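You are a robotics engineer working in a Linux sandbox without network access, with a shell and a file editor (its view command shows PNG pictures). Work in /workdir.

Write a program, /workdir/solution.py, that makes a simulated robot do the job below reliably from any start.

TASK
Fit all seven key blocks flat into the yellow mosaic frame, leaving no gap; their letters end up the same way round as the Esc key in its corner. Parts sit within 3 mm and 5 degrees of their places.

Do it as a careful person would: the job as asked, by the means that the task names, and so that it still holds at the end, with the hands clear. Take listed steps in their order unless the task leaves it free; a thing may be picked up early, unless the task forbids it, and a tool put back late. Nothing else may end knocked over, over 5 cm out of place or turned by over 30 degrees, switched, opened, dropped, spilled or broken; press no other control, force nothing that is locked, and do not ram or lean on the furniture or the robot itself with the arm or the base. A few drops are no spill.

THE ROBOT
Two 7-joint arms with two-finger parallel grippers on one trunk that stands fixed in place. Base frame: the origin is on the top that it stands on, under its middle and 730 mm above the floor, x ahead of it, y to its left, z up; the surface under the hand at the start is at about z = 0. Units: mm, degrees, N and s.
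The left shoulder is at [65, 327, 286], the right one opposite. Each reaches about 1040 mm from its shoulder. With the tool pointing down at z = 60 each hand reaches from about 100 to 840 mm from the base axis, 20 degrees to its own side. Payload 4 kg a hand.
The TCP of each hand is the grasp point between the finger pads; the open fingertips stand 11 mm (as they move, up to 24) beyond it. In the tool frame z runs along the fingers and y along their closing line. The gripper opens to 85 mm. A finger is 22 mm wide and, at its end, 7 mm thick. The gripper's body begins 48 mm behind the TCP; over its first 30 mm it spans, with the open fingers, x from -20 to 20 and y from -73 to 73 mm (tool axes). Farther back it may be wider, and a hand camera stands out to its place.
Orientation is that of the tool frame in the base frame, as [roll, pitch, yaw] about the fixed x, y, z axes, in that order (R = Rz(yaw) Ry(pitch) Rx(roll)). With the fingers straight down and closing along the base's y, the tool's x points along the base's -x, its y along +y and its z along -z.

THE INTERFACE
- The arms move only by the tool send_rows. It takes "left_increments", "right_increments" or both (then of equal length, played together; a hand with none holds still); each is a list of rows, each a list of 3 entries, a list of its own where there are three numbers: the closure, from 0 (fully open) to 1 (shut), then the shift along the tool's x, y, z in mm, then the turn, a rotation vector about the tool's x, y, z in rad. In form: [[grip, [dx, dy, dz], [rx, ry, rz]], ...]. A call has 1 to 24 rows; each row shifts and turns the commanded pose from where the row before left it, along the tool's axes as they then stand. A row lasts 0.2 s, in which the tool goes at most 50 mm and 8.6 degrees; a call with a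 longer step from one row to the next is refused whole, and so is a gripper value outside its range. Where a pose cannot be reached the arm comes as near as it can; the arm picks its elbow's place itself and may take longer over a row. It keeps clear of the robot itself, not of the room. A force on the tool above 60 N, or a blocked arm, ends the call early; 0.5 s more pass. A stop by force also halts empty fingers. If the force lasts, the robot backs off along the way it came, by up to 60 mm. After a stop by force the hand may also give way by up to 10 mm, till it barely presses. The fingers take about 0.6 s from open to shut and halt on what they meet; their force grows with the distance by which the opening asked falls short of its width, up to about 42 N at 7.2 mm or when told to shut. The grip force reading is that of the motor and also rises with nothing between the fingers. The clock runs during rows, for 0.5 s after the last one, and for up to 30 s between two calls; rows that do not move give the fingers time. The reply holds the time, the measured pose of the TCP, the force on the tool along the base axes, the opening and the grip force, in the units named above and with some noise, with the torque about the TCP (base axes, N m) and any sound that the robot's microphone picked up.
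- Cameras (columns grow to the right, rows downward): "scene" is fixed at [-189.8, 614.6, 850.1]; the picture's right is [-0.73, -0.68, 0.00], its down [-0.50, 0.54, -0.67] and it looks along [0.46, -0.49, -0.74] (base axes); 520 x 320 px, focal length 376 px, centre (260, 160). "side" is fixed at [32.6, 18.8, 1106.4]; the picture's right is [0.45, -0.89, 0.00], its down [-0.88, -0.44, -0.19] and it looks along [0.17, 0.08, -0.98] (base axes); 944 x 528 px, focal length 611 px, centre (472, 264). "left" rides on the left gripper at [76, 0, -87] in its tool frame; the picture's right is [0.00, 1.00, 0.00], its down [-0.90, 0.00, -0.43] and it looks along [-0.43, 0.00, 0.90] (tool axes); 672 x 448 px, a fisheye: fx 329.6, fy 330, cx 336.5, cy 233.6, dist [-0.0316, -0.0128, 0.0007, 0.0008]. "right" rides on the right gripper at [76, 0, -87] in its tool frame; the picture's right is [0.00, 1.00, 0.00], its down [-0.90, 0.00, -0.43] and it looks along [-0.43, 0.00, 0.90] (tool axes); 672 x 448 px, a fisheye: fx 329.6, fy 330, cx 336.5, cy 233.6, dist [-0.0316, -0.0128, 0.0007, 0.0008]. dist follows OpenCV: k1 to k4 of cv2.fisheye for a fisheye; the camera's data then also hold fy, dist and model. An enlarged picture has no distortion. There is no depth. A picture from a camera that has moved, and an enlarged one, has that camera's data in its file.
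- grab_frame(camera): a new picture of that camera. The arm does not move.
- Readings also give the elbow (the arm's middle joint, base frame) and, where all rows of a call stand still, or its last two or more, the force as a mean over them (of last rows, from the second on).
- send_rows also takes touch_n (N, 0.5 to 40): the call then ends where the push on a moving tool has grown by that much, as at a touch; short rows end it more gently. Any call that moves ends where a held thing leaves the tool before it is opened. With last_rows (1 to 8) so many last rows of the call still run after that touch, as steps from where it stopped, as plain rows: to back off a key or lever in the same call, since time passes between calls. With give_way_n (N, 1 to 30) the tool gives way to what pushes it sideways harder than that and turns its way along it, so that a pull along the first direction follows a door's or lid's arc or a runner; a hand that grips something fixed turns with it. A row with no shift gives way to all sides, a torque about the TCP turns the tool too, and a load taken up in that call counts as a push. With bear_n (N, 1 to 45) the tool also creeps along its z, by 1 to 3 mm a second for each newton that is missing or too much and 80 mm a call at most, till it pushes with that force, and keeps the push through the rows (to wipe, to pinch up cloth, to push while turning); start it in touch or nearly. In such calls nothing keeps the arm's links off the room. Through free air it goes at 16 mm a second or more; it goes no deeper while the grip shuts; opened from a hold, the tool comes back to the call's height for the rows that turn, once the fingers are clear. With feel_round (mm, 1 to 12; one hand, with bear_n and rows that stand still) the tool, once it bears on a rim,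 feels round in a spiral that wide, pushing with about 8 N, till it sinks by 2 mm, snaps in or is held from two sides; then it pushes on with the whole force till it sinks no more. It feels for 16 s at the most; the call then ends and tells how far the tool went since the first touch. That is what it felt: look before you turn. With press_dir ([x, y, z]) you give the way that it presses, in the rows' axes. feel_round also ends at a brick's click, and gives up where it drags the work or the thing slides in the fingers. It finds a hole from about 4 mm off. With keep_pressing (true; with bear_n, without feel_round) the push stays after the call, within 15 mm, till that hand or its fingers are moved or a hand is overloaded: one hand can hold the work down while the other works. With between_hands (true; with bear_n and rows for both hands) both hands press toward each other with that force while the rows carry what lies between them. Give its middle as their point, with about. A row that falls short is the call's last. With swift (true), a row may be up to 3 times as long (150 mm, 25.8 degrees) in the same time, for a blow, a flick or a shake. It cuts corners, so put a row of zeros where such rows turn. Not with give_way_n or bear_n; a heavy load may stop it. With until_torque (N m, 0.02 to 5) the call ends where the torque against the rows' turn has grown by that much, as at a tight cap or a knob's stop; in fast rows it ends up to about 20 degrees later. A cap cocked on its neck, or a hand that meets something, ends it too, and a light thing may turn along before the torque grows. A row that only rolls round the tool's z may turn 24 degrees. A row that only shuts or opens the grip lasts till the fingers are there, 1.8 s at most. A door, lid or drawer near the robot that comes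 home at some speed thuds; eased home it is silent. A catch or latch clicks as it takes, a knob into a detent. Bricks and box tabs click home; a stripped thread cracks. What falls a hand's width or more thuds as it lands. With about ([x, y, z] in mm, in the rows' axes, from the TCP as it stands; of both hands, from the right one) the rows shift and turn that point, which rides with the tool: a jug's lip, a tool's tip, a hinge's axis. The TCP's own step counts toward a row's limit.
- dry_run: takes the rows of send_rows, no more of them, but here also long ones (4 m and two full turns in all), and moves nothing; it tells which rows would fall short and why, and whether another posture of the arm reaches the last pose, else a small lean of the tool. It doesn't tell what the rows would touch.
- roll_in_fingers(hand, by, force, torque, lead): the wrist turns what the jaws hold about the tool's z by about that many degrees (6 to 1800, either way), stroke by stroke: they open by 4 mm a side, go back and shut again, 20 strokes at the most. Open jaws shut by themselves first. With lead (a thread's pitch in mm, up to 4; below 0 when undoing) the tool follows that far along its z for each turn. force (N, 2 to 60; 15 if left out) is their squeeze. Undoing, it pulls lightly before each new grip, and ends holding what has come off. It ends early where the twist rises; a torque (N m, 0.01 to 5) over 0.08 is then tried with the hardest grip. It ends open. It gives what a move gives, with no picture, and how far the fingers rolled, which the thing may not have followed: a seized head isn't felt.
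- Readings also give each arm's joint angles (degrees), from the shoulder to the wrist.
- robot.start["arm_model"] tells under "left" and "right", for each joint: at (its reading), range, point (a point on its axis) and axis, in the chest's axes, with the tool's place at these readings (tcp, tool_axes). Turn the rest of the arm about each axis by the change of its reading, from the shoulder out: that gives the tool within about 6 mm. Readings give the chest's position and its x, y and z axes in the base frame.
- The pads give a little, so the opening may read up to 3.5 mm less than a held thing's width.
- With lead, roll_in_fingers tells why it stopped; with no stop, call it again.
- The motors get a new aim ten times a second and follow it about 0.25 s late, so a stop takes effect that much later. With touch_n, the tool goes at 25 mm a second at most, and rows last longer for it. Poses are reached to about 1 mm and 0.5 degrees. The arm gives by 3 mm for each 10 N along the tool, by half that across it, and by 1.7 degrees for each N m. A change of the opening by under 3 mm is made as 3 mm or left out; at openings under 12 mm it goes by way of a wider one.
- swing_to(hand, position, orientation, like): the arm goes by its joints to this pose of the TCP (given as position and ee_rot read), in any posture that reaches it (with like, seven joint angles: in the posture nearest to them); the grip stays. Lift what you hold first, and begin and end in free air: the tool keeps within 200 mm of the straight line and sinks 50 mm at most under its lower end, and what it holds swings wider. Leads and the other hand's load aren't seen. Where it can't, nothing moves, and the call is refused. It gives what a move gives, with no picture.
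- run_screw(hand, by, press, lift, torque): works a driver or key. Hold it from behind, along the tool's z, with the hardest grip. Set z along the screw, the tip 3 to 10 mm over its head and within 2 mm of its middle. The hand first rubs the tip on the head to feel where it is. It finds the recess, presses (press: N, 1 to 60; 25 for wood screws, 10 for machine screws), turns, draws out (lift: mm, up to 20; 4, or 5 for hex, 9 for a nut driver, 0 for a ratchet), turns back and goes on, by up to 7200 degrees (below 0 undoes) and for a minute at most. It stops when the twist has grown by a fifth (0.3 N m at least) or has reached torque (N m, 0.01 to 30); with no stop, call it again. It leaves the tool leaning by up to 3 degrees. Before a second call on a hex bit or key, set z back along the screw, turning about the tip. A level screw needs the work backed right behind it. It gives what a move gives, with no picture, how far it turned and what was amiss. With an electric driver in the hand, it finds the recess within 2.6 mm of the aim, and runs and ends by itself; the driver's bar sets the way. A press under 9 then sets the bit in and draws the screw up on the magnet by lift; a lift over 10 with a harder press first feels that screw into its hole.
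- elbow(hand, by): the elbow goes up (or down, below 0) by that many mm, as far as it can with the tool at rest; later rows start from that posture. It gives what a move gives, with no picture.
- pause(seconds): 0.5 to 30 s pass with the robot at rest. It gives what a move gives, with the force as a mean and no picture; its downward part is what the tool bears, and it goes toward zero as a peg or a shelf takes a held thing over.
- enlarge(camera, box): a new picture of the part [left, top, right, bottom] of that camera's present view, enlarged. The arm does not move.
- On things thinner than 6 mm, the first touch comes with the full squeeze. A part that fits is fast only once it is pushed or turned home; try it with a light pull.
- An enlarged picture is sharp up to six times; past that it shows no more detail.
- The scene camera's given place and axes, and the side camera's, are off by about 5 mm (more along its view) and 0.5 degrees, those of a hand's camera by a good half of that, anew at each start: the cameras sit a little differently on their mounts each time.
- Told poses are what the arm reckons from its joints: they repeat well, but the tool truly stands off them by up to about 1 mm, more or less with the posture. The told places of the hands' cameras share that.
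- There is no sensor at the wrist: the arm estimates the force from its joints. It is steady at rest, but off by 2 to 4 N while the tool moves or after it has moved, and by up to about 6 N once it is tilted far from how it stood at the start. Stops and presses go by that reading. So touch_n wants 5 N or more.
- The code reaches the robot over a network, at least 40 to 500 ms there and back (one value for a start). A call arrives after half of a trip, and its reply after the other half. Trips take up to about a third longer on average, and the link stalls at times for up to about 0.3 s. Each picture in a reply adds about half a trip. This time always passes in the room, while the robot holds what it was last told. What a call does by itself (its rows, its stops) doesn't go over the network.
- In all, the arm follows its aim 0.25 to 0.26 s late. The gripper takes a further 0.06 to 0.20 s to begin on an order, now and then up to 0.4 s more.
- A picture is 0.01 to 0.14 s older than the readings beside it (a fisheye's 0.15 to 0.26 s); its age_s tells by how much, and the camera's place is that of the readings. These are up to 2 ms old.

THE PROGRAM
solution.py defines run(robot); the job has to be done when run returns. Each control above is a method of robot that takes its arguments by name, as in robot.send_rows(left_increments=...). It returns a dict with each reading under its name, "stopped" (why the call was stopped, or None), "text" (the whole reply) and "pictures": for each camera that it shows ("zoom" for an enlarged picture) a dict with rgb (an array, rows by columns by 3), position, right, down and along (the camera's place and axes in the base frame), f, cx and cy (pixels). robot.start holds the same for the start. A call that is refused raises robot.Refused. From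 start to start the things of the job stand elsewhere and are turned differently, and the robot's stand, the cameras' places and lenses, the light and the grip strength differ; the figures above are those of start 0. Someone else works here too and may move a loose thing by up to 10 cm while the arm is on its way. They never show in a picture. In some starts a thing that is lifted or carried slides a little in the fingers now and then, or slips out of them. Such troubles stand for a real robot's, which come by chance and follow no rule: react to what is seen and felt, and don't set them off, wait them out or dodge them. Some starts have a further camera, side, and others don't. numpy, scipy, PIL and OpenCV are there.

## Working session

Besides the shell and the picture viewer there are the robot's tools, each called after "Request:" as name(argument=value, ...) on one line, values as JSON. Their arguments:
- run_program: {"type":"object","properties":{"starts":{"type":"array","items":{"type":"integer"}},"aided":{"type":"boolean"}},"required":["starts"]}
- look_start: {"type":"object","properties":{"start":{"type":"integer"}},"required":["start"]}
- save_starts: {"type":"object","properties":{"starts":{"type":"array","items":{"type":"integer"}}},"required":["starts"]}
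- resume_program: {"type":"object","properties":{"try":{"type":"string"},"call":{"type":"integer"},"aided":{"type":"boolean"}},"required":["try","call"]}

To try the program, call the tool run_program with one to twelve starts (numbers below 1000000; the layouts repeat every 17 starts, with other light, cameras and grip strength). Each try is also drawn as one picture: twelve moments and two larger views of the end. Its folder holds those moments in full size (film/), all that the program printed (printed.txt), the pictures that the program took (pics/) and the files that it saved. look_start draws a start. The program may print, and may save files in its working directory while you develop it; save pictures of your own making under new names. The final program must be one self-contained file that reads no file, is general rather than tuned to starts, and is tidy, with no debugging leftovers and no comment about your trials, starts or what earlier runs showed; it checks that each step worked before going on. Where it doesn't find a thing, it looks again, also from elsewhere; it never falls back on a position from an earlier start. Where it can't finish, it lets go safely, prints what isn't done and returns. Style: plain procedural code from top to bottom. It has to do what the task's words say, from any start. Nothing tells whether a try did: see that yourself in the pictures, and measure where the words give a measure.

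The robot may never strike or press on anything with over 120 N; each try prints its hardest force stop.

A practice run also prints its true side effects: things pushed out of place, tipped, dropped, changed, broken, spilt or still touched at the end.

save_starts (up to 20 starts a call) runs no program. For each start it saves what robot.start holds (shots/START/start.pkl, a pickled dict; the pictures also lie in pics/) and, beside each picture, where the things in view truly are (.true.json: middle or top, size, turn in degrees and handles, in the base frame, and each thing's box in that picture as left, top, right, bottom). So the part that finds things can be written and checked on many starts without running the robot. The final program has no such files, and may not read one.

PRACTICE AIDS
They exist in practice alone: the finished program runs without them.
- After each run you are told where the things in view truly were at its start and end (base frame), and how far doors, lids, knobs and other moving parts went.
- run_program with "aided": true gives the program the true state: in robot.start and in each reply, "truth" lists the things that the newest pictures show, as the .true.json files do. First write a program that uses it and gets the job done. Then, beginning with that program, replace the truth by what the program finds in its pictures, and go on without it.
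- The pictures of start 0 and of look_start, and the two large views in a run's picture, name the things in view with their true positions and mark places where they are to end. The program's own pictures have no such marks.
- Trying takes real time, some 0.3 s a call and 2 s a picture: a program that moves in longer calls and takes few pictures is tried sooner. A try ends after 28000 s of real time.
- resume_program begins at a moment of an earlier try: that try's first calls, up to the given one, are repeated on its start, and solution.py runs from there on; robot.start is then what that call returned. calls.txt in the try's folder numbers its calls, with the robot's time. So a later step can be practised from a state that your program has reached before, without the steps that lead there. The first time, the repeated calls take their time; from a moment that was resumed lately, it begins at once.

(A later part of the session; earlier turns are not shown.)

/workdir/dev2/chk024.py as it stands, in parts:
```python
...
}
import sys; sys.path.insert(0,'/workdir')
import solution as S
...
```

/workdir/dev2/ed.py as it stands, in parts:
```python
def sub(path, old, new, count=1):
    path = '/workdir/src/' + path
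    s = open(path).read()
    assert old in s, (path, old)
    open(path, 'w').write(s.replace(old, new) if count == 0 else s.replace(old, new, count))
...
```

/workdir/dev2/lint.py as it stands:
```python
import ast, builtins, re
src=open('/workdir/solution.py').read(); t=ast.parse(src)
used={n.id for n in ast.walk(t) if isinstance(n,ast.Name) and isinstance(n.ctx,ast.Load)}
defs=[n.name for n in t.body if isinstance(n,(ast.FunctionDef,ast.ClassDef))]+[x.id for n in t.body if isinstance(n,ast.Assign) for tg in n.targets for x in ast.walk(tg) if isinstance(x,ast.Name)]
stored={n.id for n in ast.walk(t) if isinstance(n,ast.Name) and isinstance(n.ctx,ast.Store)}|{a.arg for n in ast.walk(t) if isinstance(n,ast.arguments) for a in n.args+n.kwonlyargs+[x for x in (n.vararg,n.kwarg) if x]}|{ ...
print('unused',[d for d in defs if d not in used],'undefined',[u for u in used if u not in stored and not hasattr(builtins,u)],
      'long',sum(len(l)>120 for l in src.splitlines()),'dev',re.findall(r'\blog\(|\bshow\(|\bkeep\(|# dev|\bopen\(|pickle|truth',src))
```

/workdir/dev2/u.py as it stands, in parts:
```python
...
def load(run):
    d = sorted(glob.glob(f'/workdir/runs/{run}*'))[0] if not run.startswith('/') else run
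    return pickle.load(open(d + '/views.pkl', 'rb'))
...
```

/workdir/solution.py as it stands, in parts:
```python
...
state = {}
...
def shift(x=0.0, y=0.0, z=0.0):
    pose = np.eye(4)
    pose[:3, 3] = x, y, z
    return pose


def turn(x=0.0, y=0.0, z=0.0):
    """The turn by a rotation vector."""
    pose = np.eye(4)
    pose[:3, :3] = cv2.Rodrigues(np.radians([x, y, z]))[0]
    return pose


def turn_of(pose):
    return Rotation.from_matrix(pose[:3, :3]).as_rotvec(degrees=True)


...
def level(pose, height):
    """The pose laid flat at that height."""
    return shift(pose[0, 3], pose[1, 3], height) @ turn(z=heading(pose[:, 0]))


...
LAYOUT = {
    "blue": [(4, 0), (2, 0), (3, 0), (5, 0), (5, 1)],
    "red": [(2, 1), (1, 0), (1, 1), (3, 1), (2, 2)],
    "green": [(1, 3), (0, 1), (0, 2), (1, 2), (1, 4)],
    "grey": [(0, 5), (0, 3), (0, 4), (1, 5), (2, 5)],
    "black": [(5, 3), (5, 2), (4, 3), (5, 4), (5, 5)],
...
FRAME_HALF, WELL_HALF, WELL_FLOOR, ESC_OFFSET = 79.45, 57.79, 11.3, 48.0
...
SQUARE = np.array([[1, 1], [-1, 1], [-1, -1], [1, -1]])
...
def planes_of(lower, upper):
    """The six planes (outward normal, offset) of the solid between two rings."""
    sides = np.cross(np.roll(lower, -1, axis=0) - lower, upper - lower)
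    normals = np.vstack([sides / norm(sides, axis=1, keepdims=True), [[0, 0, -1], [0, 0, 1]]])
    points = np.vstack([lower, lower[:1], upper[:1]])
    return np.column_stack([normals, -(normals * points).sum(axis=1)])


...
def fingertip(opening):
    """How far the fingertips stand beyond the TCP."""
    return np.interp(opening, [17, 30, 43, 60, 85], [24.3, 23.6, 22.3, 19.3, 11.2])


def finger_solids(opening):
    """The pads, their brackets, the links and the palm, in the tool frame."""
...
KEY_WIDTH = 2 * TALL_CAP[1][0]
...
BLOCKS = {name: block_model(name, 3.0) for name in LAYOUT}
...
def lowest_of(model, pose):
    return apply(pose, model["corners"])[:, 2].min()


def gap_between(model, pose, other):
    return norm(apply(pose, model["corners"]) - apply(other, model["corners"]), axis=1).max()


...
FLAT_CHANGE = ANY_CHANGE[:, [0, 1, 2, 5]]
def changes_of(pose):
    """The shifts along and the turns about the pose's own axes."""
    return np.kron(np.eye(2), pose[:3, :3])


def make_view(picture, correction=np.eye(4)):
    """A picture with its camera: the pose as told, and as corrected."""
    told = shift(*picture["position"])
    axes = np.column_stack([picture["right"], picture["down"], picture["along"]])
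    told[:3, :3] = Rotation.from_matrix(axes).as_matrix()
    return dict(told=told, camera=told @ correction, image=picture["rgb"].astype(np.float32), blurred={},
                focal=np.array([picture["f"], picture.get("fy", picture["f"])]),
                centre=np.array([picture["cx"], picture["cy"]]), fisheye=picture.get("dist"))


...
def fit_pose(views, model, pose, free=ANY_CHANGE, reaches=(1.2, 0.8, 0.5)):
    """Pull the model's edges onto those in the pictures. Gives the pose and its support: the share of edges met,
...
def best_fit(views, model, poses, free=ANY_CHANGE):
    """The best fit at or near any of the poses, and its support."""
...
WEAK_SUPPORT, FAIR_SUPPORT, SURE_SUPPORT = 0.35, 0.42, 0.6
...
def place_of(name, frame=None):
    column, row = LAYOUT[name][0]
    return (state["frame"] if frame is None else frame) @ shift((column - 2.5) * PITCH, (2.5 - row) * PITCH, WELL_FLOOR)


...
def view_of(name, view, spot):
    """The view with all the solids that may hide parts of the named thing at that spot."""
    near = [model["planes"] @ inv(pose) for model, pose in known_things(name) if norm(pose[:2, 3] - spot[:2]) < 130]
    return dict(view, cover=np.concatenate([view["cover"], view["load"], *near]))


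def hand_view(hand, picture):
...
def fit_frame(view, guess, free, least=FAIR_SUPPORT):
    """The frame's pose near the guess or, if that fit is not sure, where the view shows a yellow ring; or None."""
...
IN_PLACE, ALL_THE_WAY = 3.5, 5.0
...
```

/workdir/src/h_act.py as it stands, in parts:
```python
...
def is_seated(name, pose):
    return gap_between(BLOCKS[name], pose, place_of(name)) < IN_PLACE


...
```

```bash
cd /workdir && cat > dev2/rep104.py <<'EOF'
import sys, json, pickle, numpy as np
sys.path.insert(0,'/workdir')
import solution as S
from solution import *
from PIL import Image
np.set_printoptions(precision=2, suppress=True, linewidth=200)
def six(p): return np.array([*p[:3,3], *turn_of(p)])
def pic(n):
    d=json.load(open(f'runs/025_start104/pics/{n}.json')); d['rgb']=np.array(Image.open(f'runs/025_start104/pics/{n}.png').convert('RGB')); return d
V=pickle.load(open('runs/026_start104/views.pkl','rb'))
v=V[19]; corr=v['state']['correction']['right']; held=v['state']['load'][1]
mount=inv(v['tool'])@make_view(dict(v['p'],rgb=np.zeros((2,2,3))))['told']
p=pic('079_zoom')
tool=shift(223.6,153.7,102.2); tool[:3,:3]=Rotation.from_euler('xyz',[-179.9,-0.1,-22.2],degrees=True).as_matrix()
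view=make_view(p,corr); view['cover']=np.array([planes_of(*s) for s in finger_solids(16.0)])@inv(tool)
model=BLOCKS['blue']
pivot = tool @ shift(z=fingertip(KEY_WIDTH) - 5)
free=changes_of(tool)[:, [0, 1, 2, 4, 5]]
seeds = [pivot @ turn(y=swing) @ inv(pivot) @ tool @ held for swing in (0, 7, -7, 15, -15)]
for s in seeds:
    q,sup=fit_pose([view],model,s,free); print('seed',round(sup,3),six(inv(tool@held)@q))
q,sup=best_fit([view],model,seeds,free); print('best',round(sup,3),six(inv(tool@held)@q))
for dx in (-2,-1,1,2):
  for dy in (-1,0,1):
    q,sup=fit_pose([view],model,tool@held@shift(dx,dy),free); print(dx,dy,round(sup,3),six(inv(tool@held)@q))
# the check
S.state.update(frame=V[21]['state']['frame'],loose={},placed={'blue'},load=None)
views=[]
for n in ('089_zoom','092_zoom'):
    w=make_view(pic(n),corr); w['cover']=np.zeros((0,6,4)); w['load']=np.zeros((0,6,4))
    f=fit_frame(w,S.state['frame'],FLAT_CHANGE); S.state['frame']=level(f,0); views.append(dict(w,camera=inv(f)@w['camera']))
views=[dict(w,camera=S.state['frame']@w['camera']) for w in views]
place=place_of('blue'); sights=[view_of('blue',w,place[:3,3]) for w in views]
caught = [place @ turn(*tilt) for tilt in ((7, 0), (-7, 0), (0, 7), (0, -7))]
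seeds = [place, shift(z=8) @ place] + [shift(z=WELL_FLOOR - lowest_of(model, pose)) @ pose for pose in caught]
q,sup=best_fit(sights,model,seeds); print('check',round(sup,3),six(inv(place)@q),gap_between(model,q,place))
for dx in (-2,-3,-4,-5,-6,-8):
    q,sup=fit_pose(sights,model,place@shift(dx)); print(dx,round(sup,3),six(inv(place)@q))
EOF
python dev2/rep104.py
```

```text
seed 0.401 [ 1.49  0.4  -2.   -0.01 -2.69 -0.08]
seed 0.309 [-4.48  0.63  0.99  0.    9.16  0.  ]
seed 0.295 [ 3.89  0.45 -0.23  0.01 -7.94  0.07]
seed 0.332 [-6.72  0.7   2.08 -0.04 14.75  0.26]
seed 0.373 [  6.43   0.61   3.85   0.08 -20.42   0.71]
best 0.672 [-1.97  1.12  0.27 -0.    0.22 -0.17]
-2 -1 0.406 [-1.96 -0.65  0.27 -0.    0.19 -0.38]
-2 0 0.455 [-2.    0.48  0.28  0.    0.24  0.76]
-2 1 0.662 [-1.97  1.12  0.27  0.    0.21 -0.22]
-1 -1 0.405 [-1.96 -0.64  0.27 -0.    0.19 -0.38]
-1 0 0.404 [ 0.22  0.36 -2.08 -0.   -0.46 -0.4 ]
-1 1 0.662 [-1.97  1.12  0.27  0.    0.21 -0.21]
1 -1 0.185 [ 0.39 -0.58 -1.93  0.01  2.56 -0.99]
1 0 0.342 [ 0.33  0.33 -1.8  -0.01  2.75  0.57]
1 1 0.416 [-0.32  1.08  1.    0.    2.61 -0.06]
2 -1 0.257 [ 3.84 -0.94  0.7  -0.01 -3.39 -0.53]
2 0 0.294 [ 3.85 -0.25  0.5  -0.01 -3.16 -1.02]
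2 1 0.307 [ 0.3   1.    1.89  0.    1.92 -0.14]
check 0.357 [-0.93 -0.23 -0.03 -0.94 -0.15 -0.26] 1.2253233286070508
-2 0.319 [-2.19 -0.2  -0.15 -0.83  0.14 -0.25]
-3 0.325 [-2.79 -0.24 -0.09 -0.98  0.03 -0.29]
-4 0.32 [-4.14 -0.13 -0.08 -0.63  0.07 -0.27]
-5 0.638 [-6.31  0.   -0.04 -0.46 -0.56 -0.47]
-6 0.641 [-6.29  0.02 -0.06 -0.46 -0.64 -0.51]
-8 0.637 [-6.3   0.01 -0.05 -0.45 -0.61 -0.5 ]
```

```bash
cd /workdir && ls -d runs/*/views.pkl | wc -l; ls runs/*/views.pkl | sed 's/runs\///; s/_start.*//' | sort | uniq -c; python - <<'EOF'
import glob,re,numpy as np,collections
H=collections.defaultdict(list);C=collections.defaultdict(list);L=collections.defaultdict(list)
for f in sorted(glob.glob('runs/0[12]*/log.txt')):
    if int(f[5:8])<12: continue
    for l in open(f):
        w=l.split()
        if len(w)>3 and w[1]=='held': H[w[2]].append((float(w[3]),f,l.strip()))
        if len(w)>3 and w[1]=='check': C[w[2]].append((float(w[3]),f,l.strip()))
        if len(w)>4 and w[1]=='last': L[w[3]].append((float(w[4]),f,l.strip()))
for T,n in ((H,'held'),(C,'check'),(L,'last look')):
    print(n)
    for k,v in T.items():
        a=np.array([x[0] for x in v]); print('  ',k,len(a),np.percentile(a,[0,1,5,25,50,95]).round(2))
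    for x in sorted(sum(T.values(),[]))[:14]: print('     ',x[1][5:-8],x[2][:130])
EOF
```

```text
82
      1 002
      1 003
      2 005
      8 006
      1 007
      1 008
      2 009
      6 010
     12 011
      4 012
      4 013
      2 014
      4 015
      4 016
     12 017
      4 018
      1 021
     12 023
      1 026
held
   blue 66 [0.56 0.59 0.62 0.66 0.7  0.76]
   red 50 [0.57 0.59 0.64 0.67 0.7  0.76]
   green 51 [0.57 0.59 0.66 0.7  0.73 0.78]
   grey 50 [0.45 0.5  0.57 0.62 0.66 0.73]
   black 48 [0.66 0.66 0.67 0.72 0.76 0.81]
   orange 49 [0.49 0.54 0.59 0.66 0.69 0.74]
   cream 51 [0.35 0.42 0.5  0.57 0.64 0.7 ]
      015_start9 741.7 held cream 0.35 [ 0.51 -0.26 -0.01  0.02 -0.86 -0.65] 0.11
      023_start83 252.4 held grey 0.45 [-1.42 -0.69 -1.11  0.06 -1.51  0.17] 3.00
      018_start11 464.5 held orange 0.49 [-0.24  1.01 -0.71 -0.01  3.01 -0.66] 3.35
      021_start60 564.4 held cream 0.49 [ 0.78 -0.9  -0.95  0.05 -0.4  -0.31] 3.28
      017_start34 382.9 held cream 0.50 [ 2.04  0.19 -1.02 -0.01  0.13  0.32] 2.45
      023_start81 455.2 held cream 0.51 [ 0.4  -0.77 -0.93  0.05 -0.5  -0.87] 2.36
      023_start85 380.8 held cream 0.52 [ 0.46  0.45 -0.8   0.01  1.5  -0.07] 0.64
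      018_start14 1030.2 held cream 0.53 [ 0.01  1.13 -1.07  0.01  0.69 -1.29] 1.04
      017_start35 404.0 held cream 0.54 [-0.43 -0.47 -0.94  0.    2.25 -0.29] 3.29
      015_start0 519.8 held cream 0.55 [-0.46  0.03 -0.4  -0.01 -0.61  0.58] 0.47
      018_start11 510.9 held cream 0.55 [ 0.73  0.22 -1.07 -0.04  0.7   0.14] 1.20
      023_start80 356.5 held grey 0.55 [ 1.52 -0.59 -1.   -0.   -2.31  0.69] 1.23
      016_start12 468.7 held cream 0.56 [-0.2  -0.36 -0.77 -0.01  0.5   0.19] 0.74
      018_start11 517.2 held cream 0.56 [ 0.27  0.18 -0.16 -0.   -0.62 -0.15] 0.22
check
   blue 324 [0.54 0.57 0.6  0.65 0.68 0.75]
   red 288 [0.57 0.59 0.62 0.68 0.71 0.77]
   green 236 [0.54 0.59 0.63 0.68 0.7  0.76]
   grey 190 [0.54 0.56 0.59 0.65 0.68 0.76]
   black 138 [0.54 0.56 0.59 0.64 0.68 0.76]
   orange 101 [0.58 0.58 0.62 0.66 0.7  0.75]
   cream 53 [0.53 0.54 0.55 0.61 0.65 0.73]
      016_start12 482.9 check cream 0.53 True 1.10 [-0.47 -0.06 -0.2   0.37 -0.72 -0.37]
      015_start0 329.0 check green 0.54 True 2.09 [ 0.29  0.02  0.06 -1.67  2.5   0.74]
      018_start11 532.7 check black 0.54 True 1.65 [ 0.57 -0.01 -1.12  0.   -0.78  0.48]
      021_start60 369.9 check grey 0.54 True 0.84 [ 0.13  0.57 -0.49  0.27 -0.07 -0.43]
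      023_start85 148.1 check blue 0.54 True 2.42 [ 1.18  0.08 -0.78  0.2  -1.56  0.15]
      015_start0 329.0 check grey 0.55 True 2.15 [ 1.08 -0.63  0.78 -1.99  1.    1.09]
      015_start0 534.5 check cream 0.55 True 1.73 [-0.97 -1.   -0.24 -0.98  0.58  0.18]
      018_start11 532.7 check cream 0.55 True 1.04 [-0.73 -0.56  0.06 -0.76  0.12  0.21]
      018_start11 532.7 check green 0.55 True 1.33 [-1.06  0.03 -0.08 -0.1   1.12 -0.51]
      018_start14 1047.8 check cream 0.55 True 1.30 [ 0.    0.25  0.24 -0.45 -0.41 -1.42]
      015_start0 329.0 check blue 0.56 True 1.92 [ 1.05  0.4  -0.33  0.23 -1.44  0.23]
      015_start0 534.5 check black 0.56 True 1.28 [ 0.65 -0.54 -0.44 -0.43 -0.54  0.56]
      017_start33 478.5 check grey 0.56 True 0.84 [ 0.   -0.03 -0.64  0.48 -0.37  0.07]
      021_start60 580.6 check black 0.56 True 2.00 [ 0.36  0.3  -0.22  1.76 -0.47  0.72]
last look
   blue 76 [0.03 0.41 0.62 0.68 0.72 0.77]
   red 60 [0.57 0.61 0.65 0.7  0.72 0.77]
   green 65 [0.52 0.53 0.61 0.67 0.7  0.76]
   grey 63 [0.52 0.53 0.55 0.62 0.68 0.78]
   black 60 [0.56 0.59 0.63 0.68 0.7  0.76]
   orange 58 [0.47 0.5  0.56 0.61 0.66 0.74]
   cream 57 [0.41 0.45 0.5  0.57 0.61 0.68]
      015_start4 116.6 last look blue 0.03 [-2.12  0.18 -0.03 -0.45  0.    2.36]
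      021_start60 502.9 last look cream 0.41 [-0.09 -0.22  0.15 -0.    0.    0.05]
      018_start11 451.7 last look orange 0.47 [-0.24 -0.15  0.03  0.01 -0.01  0.83]
      015_start0 502.7 last look cream 0.48 [-0.26  0.04 -0.04  0.    0.    0.15]
      023_start83 366.6 last look cream 0.48 [ 0.36  0.44 -0.09  0.   -0.01  0.78]
      017_start31 378.3 last look cream 0.51 [-0.49 -0.08  0.   -0.01 -0.    0.29]
      015_start4 368.4 last look green 0.52 [ 0.22 -0.15  0.72 -1.75 -0.01 -0.16]
      023_start82 294.8 last look grey 0.52 [-0.21  0.59  0.   -0.01 -0.    0.05]
      023_start85 368.1 last look cream 0.52 [ 0.44 -0.73 -0.   -0.    0.   -0.29]
      015_start0 451.0 last look orange 0.53 [ 0.23 -0.24  0.02 -0.38  0.13  0.51]
      017_start34 370.6 last look cream 0.53 [-0.72 -0.37 -0.14  0.    0.   -0.75]
      017_start35 390.4 last look cream 0.53 [-0.58 -0.11  0.1  -0.   -0.01 -0.32]
      023_start77 565.1 last look cream 0.53 [-0.03 -0.29 -0.02 -0.   -0.02 -1.01]
      023_start83 234.2 last look grey 0.53 [ 0.36 -0.32 -0.03  0.1  -0.07 -0.62]
```

```bash
cd /workdir && grep -n "def measure_load" -A22 src/h_act.py; grep -n "def check_mosaic" -A26 src/h_act.py; grep -n "def fit_in" -A20 src/h_act.py; ls src; cat dev2/ed.py; cat dev2/cmp_look.py | head -60
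```

```text
74:def measure_load(hand):
75-    """Find how the block sits in the fingers now. It can sink and swing between them, but not rise or roll."""
76-    name, held = state["load"]
77-    model, tool = BLOCKS[name], tool_pose(hand)
78-    view = close_view(hand, middle_of(model, tool @ held), 62)
79-    pivot = tool @ shift(z=fingertip(KEY_WIDTH) - 5)
80-    seeds = [pivot @ turn(y=swing) @ inv(pivot) @ tool @ held for swing in (0, 7, -7, 15, -15)]
81-    pose, support = best_fit([view], model, seeds, changes_of(tool)[:, [0, 1, 2, 4, 5]])
82-    key = [0, 0, GRIP_HEIGHT]
83-    ray, risen = apply(pose, key) - view["camera"][:3, 3], (apply(tool @ held, key) - apply(pose, key)) @ tool[:3, 2]
84-    if risen > 1:
85-        pose = shift(*ray / (ray @ tool[:3, 2]) * (risen - 1)) @ pose
86-        pose, support = fit_pose([view], model, pose, changes_of(tool)[:, [0, 1, 4, 5]])
87-    log("held", name, support, six(inv(tool) @ pose @ inv(held) @ shift(z=20)) - [0, 0, 20, 0, 0, 0], risen)  # dev
88-    if support < WEAK_SUPPORT or not holds(hand):
89-        raise Setback("it does not sit right in the fingers")
90-    state["load"] = name, inv(tool) @ pose
91-
92-
93-def away_from_rim(name):
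94-    """The direction that leads the block away from the walls of the frame that it is to lie against."""
95-    columns, rows = zip(*LAYOUT[name])
96-    return state["frame"][:3, :2] @ [(0 in columns) - (5 in columns), (5 in rows) - (0 in rows)]
157:def check_mosaic(hand):
158-    """Look at the frame from two sides; a block that does not lie flat in its place counts as loose again."""
159-    state["opening"][hand] = FULL_OPENING
160-    views = []
161-    for tool in two_view_poses(hand, state["frame"][:3, 3], spin_of(hand), 160):
162-        travel(hand, tool)
163-        views.append(track_frame(hand))
164-        if views[-1] is None:
165-            raise Setback("the frame has been moved")
166-    views = [dict(view, camera=state["frame"] @ view["camera"]) for view in views]
167-    for name in [name for name in LAYOUT if name in state["placed"]]:
168-        model, place = BLOCKS[name], place_of(name)
169-        sights = [view_of(name, view, place[:3, 3]) for view in views]
170-        caught = [place @ turn(*tilt) for tilt in ((7, 0), (-7, 0), (0, 7), (0, -7))]
171-        seeds = [place, shift(z=8) @ place] + [shift(z=WELL_FLOOR - lowest_of(model, pose)) @ pose for pose in caught]
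172-        pose, support = best_fit(sights, model, seeds)
173-        log("check", name, support, has_colour(sights[0], name, pose), gap_between(model, pose, place), six(inv(place) @ pose))  # dev
174-        if support < WEAK_SUPPORT or not is_seated(name, pose) or not has_colour(sights[0], name, pose):
175-            state["placed"].remove(name)
176-            state["loose"][name] = pose
177-    state["checked"] = True
178-
179-
180-def move_block(name):
181-    """Bring the block into its place, or else to a spot from which it can be taken there."""
182-    search(name)
183-    hand = nearest_hand(middle_of(BLOCKS[name], state["loose"][name]))
130:def fit_in(hand, name):
131-    """Carry the block to its place in the frame and leave it there."""
132-    for count in range(4):
133-        travel(hand, place_of(name) @ inv(state["load"][1]))
134-        measure_load(hand)
135-        if track_frame(hand) is None:
136-            continue
137-        seat = place_of(name) @ inv(state["load"][1])
138-        if not has_room(LEAVING_OPENING, seat, name, -1.0):
139-            raise Setback("it has slid too far in the fingers")
140-        state["checked"] = False
141-        if lower_into(hand, name, seat, insist=count > 0):
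142-            state["placed"].add(name)
143-            release(hand, LEAVING_OPENING)
144-            return
145-        rise(hand)
146-    raise Setback("it does not go in")
147-
148-
149-def put_down(hand):
150-    """Lower the block to whatever lies below it and let go."""
a_poses.py
b_shapes.py
c_fit.py
d_search.py
e_motion.py
f_look.py
g_plan.py
h_act.py
y_drop.txt
z_dev.py
def sub(path, old, new, count=1):
    path = '/workdir/src/' + path
    s = open(path).read()
    assert old in s, (path, old)
    open(path, 'w').write(s.replace(old, new) if count == 0 else s.replace(old, new, count))
def between(path, a, b, new):
    path = '/workdir/src/' + path
    s = open(path).read()
    i = s.index(a); j = s.index(b, i) if b else len(s)
    open(path, 'w').write(s[:i] + new + s[j:])
import sys, glob, time, importlib.util, pickle
sys.path.insert(0,'/workdir'); sys.path.insert(0,'/workdir/dev2')
import numpy as np, cv2
import solution as N
spec=importlib.util.spec_from_file_location('old','/workdir/dev2/final_020.py'); O=importlib.util.module_from_spec(spec); spec.loader.exec_module(O)
def rec_view(M,rec):
    M.state.update(pickle.loads(pickle.dumps(rec['state']))); M.state['reading']=rec['reading']
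    p=dict(rec['p']); p['rgb']=cv2.imdecode(p.pop('png'),1)
    return M.hand_view(rec['hand'],p)
def result(M,recs,name):
    views=[rec_view(M,r) for r in recs]; it=iter(views)
    M.state.update(tries={name:1},last_seen={})
    M.two_view_poses=lambda *a:[0,0]; M.travel=lambda *a:None; M.spin_of=lambda h:0; M.close_view=lambda *a:next(it)
    t=time.process_time()
    try: M.look_at(recs[0]['hand'],name); r=M.state['loose'][name]
    except M.Setback as e: r=str(e)
    return r,time.process_time()-t
runs=[d for pat in sys.argv[1:] for d in sorted(glob.glob(f'/workdir/runs/{pat}*'))]
for d in runs:
    R=pickle.load(open(d+'/views.pkl','rb'))
    L=[r for r in R if 'look_at' in r['tag']]
    i=0
    while i+1<len(L):
        a,b=L[i],L[i+1]
        if a['state']['loose'].keys()!=b['state']['loose'].keys(): i+=1; continue
        i+=2
        v=rec_view(N,b); px=np.array(v['image'].shape[1::-1])/2
        name=min(b['state']['loose'],key=lambda n:np.linalg.norm(N.project(v,N.middle_of(N.BLOCKS[n],b['state']['loose'][n]))-px))
        (o,to),(n,tn)=result(O,[a,b],name),result(N,[a,b],name)
        if isinstance(o,str) or isinstance(n,str): gap=0 if isinstance(o,str) and isinstance(n,str) else 99
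        else: gap=N.gap_between(N.BLOCKS[name],o,n)
        f=lambda r:r if isinstance(r,str) else 'tilt %.0f low %.1f'%(N.tilt_of(r),N.lowest_of(N.BLOCKS[name],r))
        print(d[-11:],i,name,'gap %.1f'%gap,'|',f(o),'|',f(n),'| t %.1f %.1f'%(to,tn),flush=True)
```

```bash
cd /workdir && cp -r src dev2/src_024 && cat > dev2/t_held.py <<'EOF'
import sys, glob, time, pickle
sys.path.insert(0,'/workdir')
import numpy as np, cv2
import solution as M
from solution import *
np.set_printoptions(precision=2, suppress=True, linewidth=200)
def six(p): return np.array([*p[:3,3], *turn_of(p)])
def rec_view(rec):
    M.state.update(pickle.loads(pickle.dumps(rec['state']))); M.state['reading']=rec['reading']
    p=dict(rec['p']); p['rgb']=cv2.imdecode(p.pop('png'),1)
    return M.hand_view(rec['hand'],p)
def old(view,model,tool,held):
    pivot = tool @ shift(z=fingertip(KEY_WIDTH) - 5)
    seeds = [pivot @ turn(y=swing) @ inv(pivot) @ tool @ held for swing in (0, 7, -7, 15, -15)]
    return best_fit([view], model, seeds, changes_of(tool)[:, [0, 1, 2, 4, 5]]), seeds
def wider(view,model,tool,seeds,first):
    if first[1]>=SURE_SUPPORT: return first
    aside=[shift(*tool[:3,:2]@(corner*[2.0,1.0]))@seed for seed in seeds for corner in SQUARE]
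    return max(first,best_fit([view],model,aside,changes_of(tool)[:, [0, 1, 2, 4, 5]]),key=lambda f:f[1])
rng=np.random.default_rng(int(sys.argv[1]))
n=bo=bn=0; T=[]
for d in [d for pat in sys.argv[2:] for d in sorted(glob.glob(f'/workdir/runs/{pat}*'))]:
    try: R=pickle.load(open(d+'/views.pkl','rb'))
    except FileNotFoundError: continue
    for r in R:
        if 'measure_load' not in r['tag']: continue
        view=rec_view(r); name,held=r['state']['load']; tool=r['tool']; model=BLOCKS[name]
        first,seeds=old(view,model,tool,held); ref=wider(view,model,tool,seeds,first)
        g=gap_between(model,ref[0],first[0])
        if g>1.0: print('DIFF',d[-11:],name,round(first[1],2),round(ref[1],2),'gap %.1f'%g,six(inv(tool)@first[0]@inv(held)),six(inv(tool)@ref[0]@inv(held)),flush=True)
        for k in range(2):
            off=rng.uniform(-1,1,3)*[3,1.5,1.5]
            prior=shift(*off)@inv(tool)@ref[0]
            a,seeds=old(view,model,tool,prior); t=time.process_time(); b=wider(view,model,tool,seeds,a); T.append(time.process_time()-t)
            ga,gb=gap_between(model,ref[0],a[0]),gap_between(model,ref[0],b[0])
            n+=1; bo+=ga>2; bn+=gb>2
            if ga>2 or gb>2: print(d[-11:],name,'ref %.2f'%ref[1],off,'old %.2f %.1f new %.2f %.1f'%(a[1],ga,b[1],gb),flush=True)
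print('n',n,'old bad',bo,'new bad',bn,'extra s mean %.2f max %.2f'%(np.mean(T),np.max(T)))
EOF
(OMP_NUM_THREADS=1 timeout 560 python dev2/t_held.py 1 023 026 021 > dev2/th_a.txt 2>&1 &) ; OMP_NUM_THREADS=1 timeout 560 python dev2/t_held.py 2 017 018 > dev2/th_b.txt 2>&1; sleep 5; cat dev2/th_a.txt dev2/th_b.txt
```

```text
023_start77 orange ref 0.65 [-2.85  0.52  1.26] old 0.65 3.2 new 0.65 3.2
023_start78 cream ref 0.60 [0.52 1.02 0.68] old 0.65 3.4 new 0.65 3.4
023_start80 red ref 0.67 [-0.71  0.01 -1.45] old 0.66 2.1 new 0.66 2.1
023_start80 red ref 0.67 [-0.04  1.41 -0.64] old 0.66 2.1 new 0.66 2.1
DIFF 023_start81 blue 0.55 0.55 gap 12.8 [ 0.22  0.97  0.48 -0.    0.45  0.11] [-1.3   1.51 -1.36  0.04 11.08 -0.44]
023_start81 blue ref 0.55 [-2.55  1.39  0.12] old 0.46 6.5 new 0.55 0.0
DIFF 023_start81 cream 0.51 0.56 gap 4.4 [-0.68 -0.7  -0.94 -0.04  3.66 -0.65] [-0.54 -0.96  0.93 -0.23 -0.1  -0.49]
023_start86 grey ref 0.62 [-2.38 -0.32 -1.09] old 0.50 10.0 new 0.63 0.5
023_start87 cream ref 0.66 [-2.85 -1.    0.75] old 0.67 2.1 new 0.67 2.1
26_start104 blue ref 0.69 [-2.5  -0.56 -0.73] old 0.49 6.5 new 0.69 0.0
n 196 old bad 8 new bad 5 extra s mean 0.04 max 0.49
017_start29 orange ref 0.70 [-1.79  1.15  0.54] old 0.69 2.8 new 0.69 2.8
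017_start29 orange ref 0.70 [ 2.1   0.43 -0.28] old 0.69 2.8 new 0.69 2.8
017_start31 red ref 0.66 [-2.71 -0.33 -0.4 ] old 0.66 2.3 new 0.66 2.3
n 284 old bad 3 new bad 3 extra s mean 0.02 max 0.39
```

```bash
cd /workdir && cat > dev2/t_check.py <<'EOF'
import sys, glob, time, pickle
sys.path.insert(0,'/workdir')
import numpy as np, cv2
import solution as M
from solution import *
np.set_printoptions(precision=2, suppress=True, linewidth=200)
def rec_view(rec):
    M.state.update(pickle.loads(pickle.dumps(rec['state']))); M.state['reading']=rec['reading']
    p=dict(rec['p']); p['rgb']=cv2.imdecode(p.pop('png'),1)
    return M.hand_view(rec['hand'],p)
def seeds_of(model,place,wide):
    caught = [place @ turn(*tilt) for tilt in ((7, 0), (-7, 0), (0, 7), (0, -7))]
    seeds = [place, shift(z=8) @ place] + [shift(z=WELL_FLOOR - lowest_of(model, pose)) @ pose for pose in caught]
    if wide: seeds += [place @ shift(*way) for way in ((6, 0), (-6, 0), (0, 6), (0, -6))]
    return seeds
rng=np.random.default_rng(int(sys.argv[1])); out=[]
for d in [d for pat in sys.argv[2:] for d in sorted(glob.glob(f'/workdir/runs/{pat}*'))]:
    try: R=pickle.load(open(d+'/views.pkl','rb'))
    except FileNotFoundError: continue
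    L=[r for r in R if 'check_mosaic/track_frame' in r['tag']]
    for a,b in zip(L[::2],L[1::2]):
        if a['state']['placed']!=b['state']['placed'] or not a['state']['placed']: continue
        views=[]
        for r in (a,b):
            v=rec_view(r); f=fit_frame(v,M.state['frame'],FLAT_CHANGE)
            if f is None: break
            views.append(dict(v,camera=inv(f)@v['camera']))
        if len(views)<2: continue
        M.state['frame']=level(f,0); views=[dict(v,camera=M.state['frame']@v['camera']) for v in views]
        name=[n for n in LAYOUT if n in M.state['placed']][-1]
        model,true=BLOCKS[name],place_of(name); sights=[view_of(name,v,true[:3,3]) for v in views]
        p,s0=best_fit(sights,model,seeds_of(model,true,True)); g0=gap_between(model,p,true)
        off=np.array([(1,0),(-1,0),(0,1),(0,-1)][rng.integers(4)])*rng.uniform(4.5,12)
        place=true@shift(*off); row=[s0,g0,norm(off)]
        for wide in (False,True):
            p,s=best_fit(sights,model,seeds_of(model,place,wide)); row+=[s,gap_between(model,p,place)]
        out.append(row)
o=np.array(out); print('n',len(o),'true support min',o[:,0].min().round(2),'true gap max',o[:,1].max().round(2))
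for label,k in (('old seeds',3),('wide seeds',5)):
    near=o[o[:,k+1]<IN_PLACE]
    print(label,'passed at 0.35/0.42/0.48:',[(int((near[:,k]>=t).sum())) for t in (0.35,0.42,0.48)],'top false',np.sort(near[:,k])[::-1][:6])
    print(near[near[:,k]>=0.42])
EOF
(OMP_NUM_THREADS=1 timeout 560 python dev2/t_check.py 1 023 026 021 > dev2/tc_a.txt 2>&1 &) ; OMP_NUM_THREADS=1 timeout 560 python dev2/t_check.py 2 017 > dev2/tc_b.txt 2>&1; sleep 45; cat dev2/tc_a.txt dev2/tc_b.txt
```

```text
n 98 true support min 0.56 true gap max 2.73
old seeds passed at 0.35/0.42/0.48: [4, 1, 0] top false [0.47 0.4  0.39 0.35 0.35 0.33]
[[0.74 2.22 8.14 0.47 3.28 0.73 7.61]]
wide seeds passed at 0.35/0.42/0.48: [0, 0, 0] top false []
[]
n 84 true support min 0.59 true gap max 2.34
old seeds passed at 0.35/0.42/0.48: [3, 0, 0] top false [0.42 0.41 0.38 0.31 0.3  0.27]
[]
wide seeds passed at 0.35/0.42/0.48: [1, 0, 0] top false [0.41]
[]
```

```bash
cd /workdir && python - <<'EOF'
import sys; sys.path.insert(0,'dev2')
from ed import sub
sub('h_act.py','''    pose, support = best_fit([view], model, seeds, changes_of(tool)[:, [0, 1, 2, 4, 5]])
''','''    free = changes_of(tool)[:, [0, 1, 2, 4, 5]]
    pose, support = best_fit([view], model, seeds, free)
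    if support < SURE_SUPPORT:
        aside = [shift(*tool[:3, :2] @ way) @ seed for seed in seeds for way in SQUARE * [2, 1]]
        rival, rival_support = best_fit([view], model, aside, free)
        if rival_support > support + 0.04:
            pose, support = rival, rival_support
''')
sub('h_act.py','''        seeds = [place, shift(z=8) @ place] + [shift(z=WELL_FLOOR - lowest_of(model, pose)) @ pose for pose in caught]
''','''        seeds = [place @ shift(*way) for way in ((0, 0), (6, 0), (-6, 0), (0, 6), (0, -6), (0, 0, 8))]
        seeds += [shift(z=WELL_FLOOR - lowest_of(model, pose)) @ pose for pose in caught]
''')
sub('h_act.py','''        if support < WEAK_SUPPORT or not is_seated(name, pose)''','''        if support < FAIR_SUPPORT or not is_seated(name, pose)''')
EOF
./build.sh final && python dev2/lint.py; diff dev2/final_024.py solution.py; md5sum solution.py; cp solution.py dev2/final_031.py
```

```text
1520 solution.py
unused ['run'] undefined [] long 0 dev []
1310c1310,1316
<     pose, support = best_fit([view], model, seeds, changes_of(tool)[:, [0, 1, 2, 4, 5]])
---
>     free = changes_of(tool)[:, [0, 1, 2, 4, 5]]
>     pose, support = best_fit([view], model, seeds, free)
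>     if support < SURE_SUPPORT:
>         aside = [shift(*tool[:3, :2] @ way) @ seed for seed in seeds for way in SQUARE * [2, 1]]
>         rival, rival_support = best_fit([view], model, aside, free)
>         if rival_support > support + 0.04:
>             pose, support = rival, rival_support
1398c1404,1405
<         seeds = [place, shift(z=8) @ place] + [shift(z=WELL_FLOOR - lowest_of(model, pose)) @ pose for pose in caught]
---
>         seeds = [place @ shift(*way) for way in ((0, 0), (6, 0), (-6, 0), (0, 6), (0, -6), (0, 0, 8))]
>         seeds += [shift(z=WELL_FLOOR - lowest_of(model, pose)) @ pose for pose in caught]
1400c1407
<         if support < WEAK_SUPPORT or not is_seated(name, pose) or not has_colour(sights[0], name, pose):
---
>         if support < FAIR_SUPPORT or not is_seated(name, pose) or not has_colour(sights[0], name, pose):
6496e9d6364260cc305197304105dc89  solution.py
```

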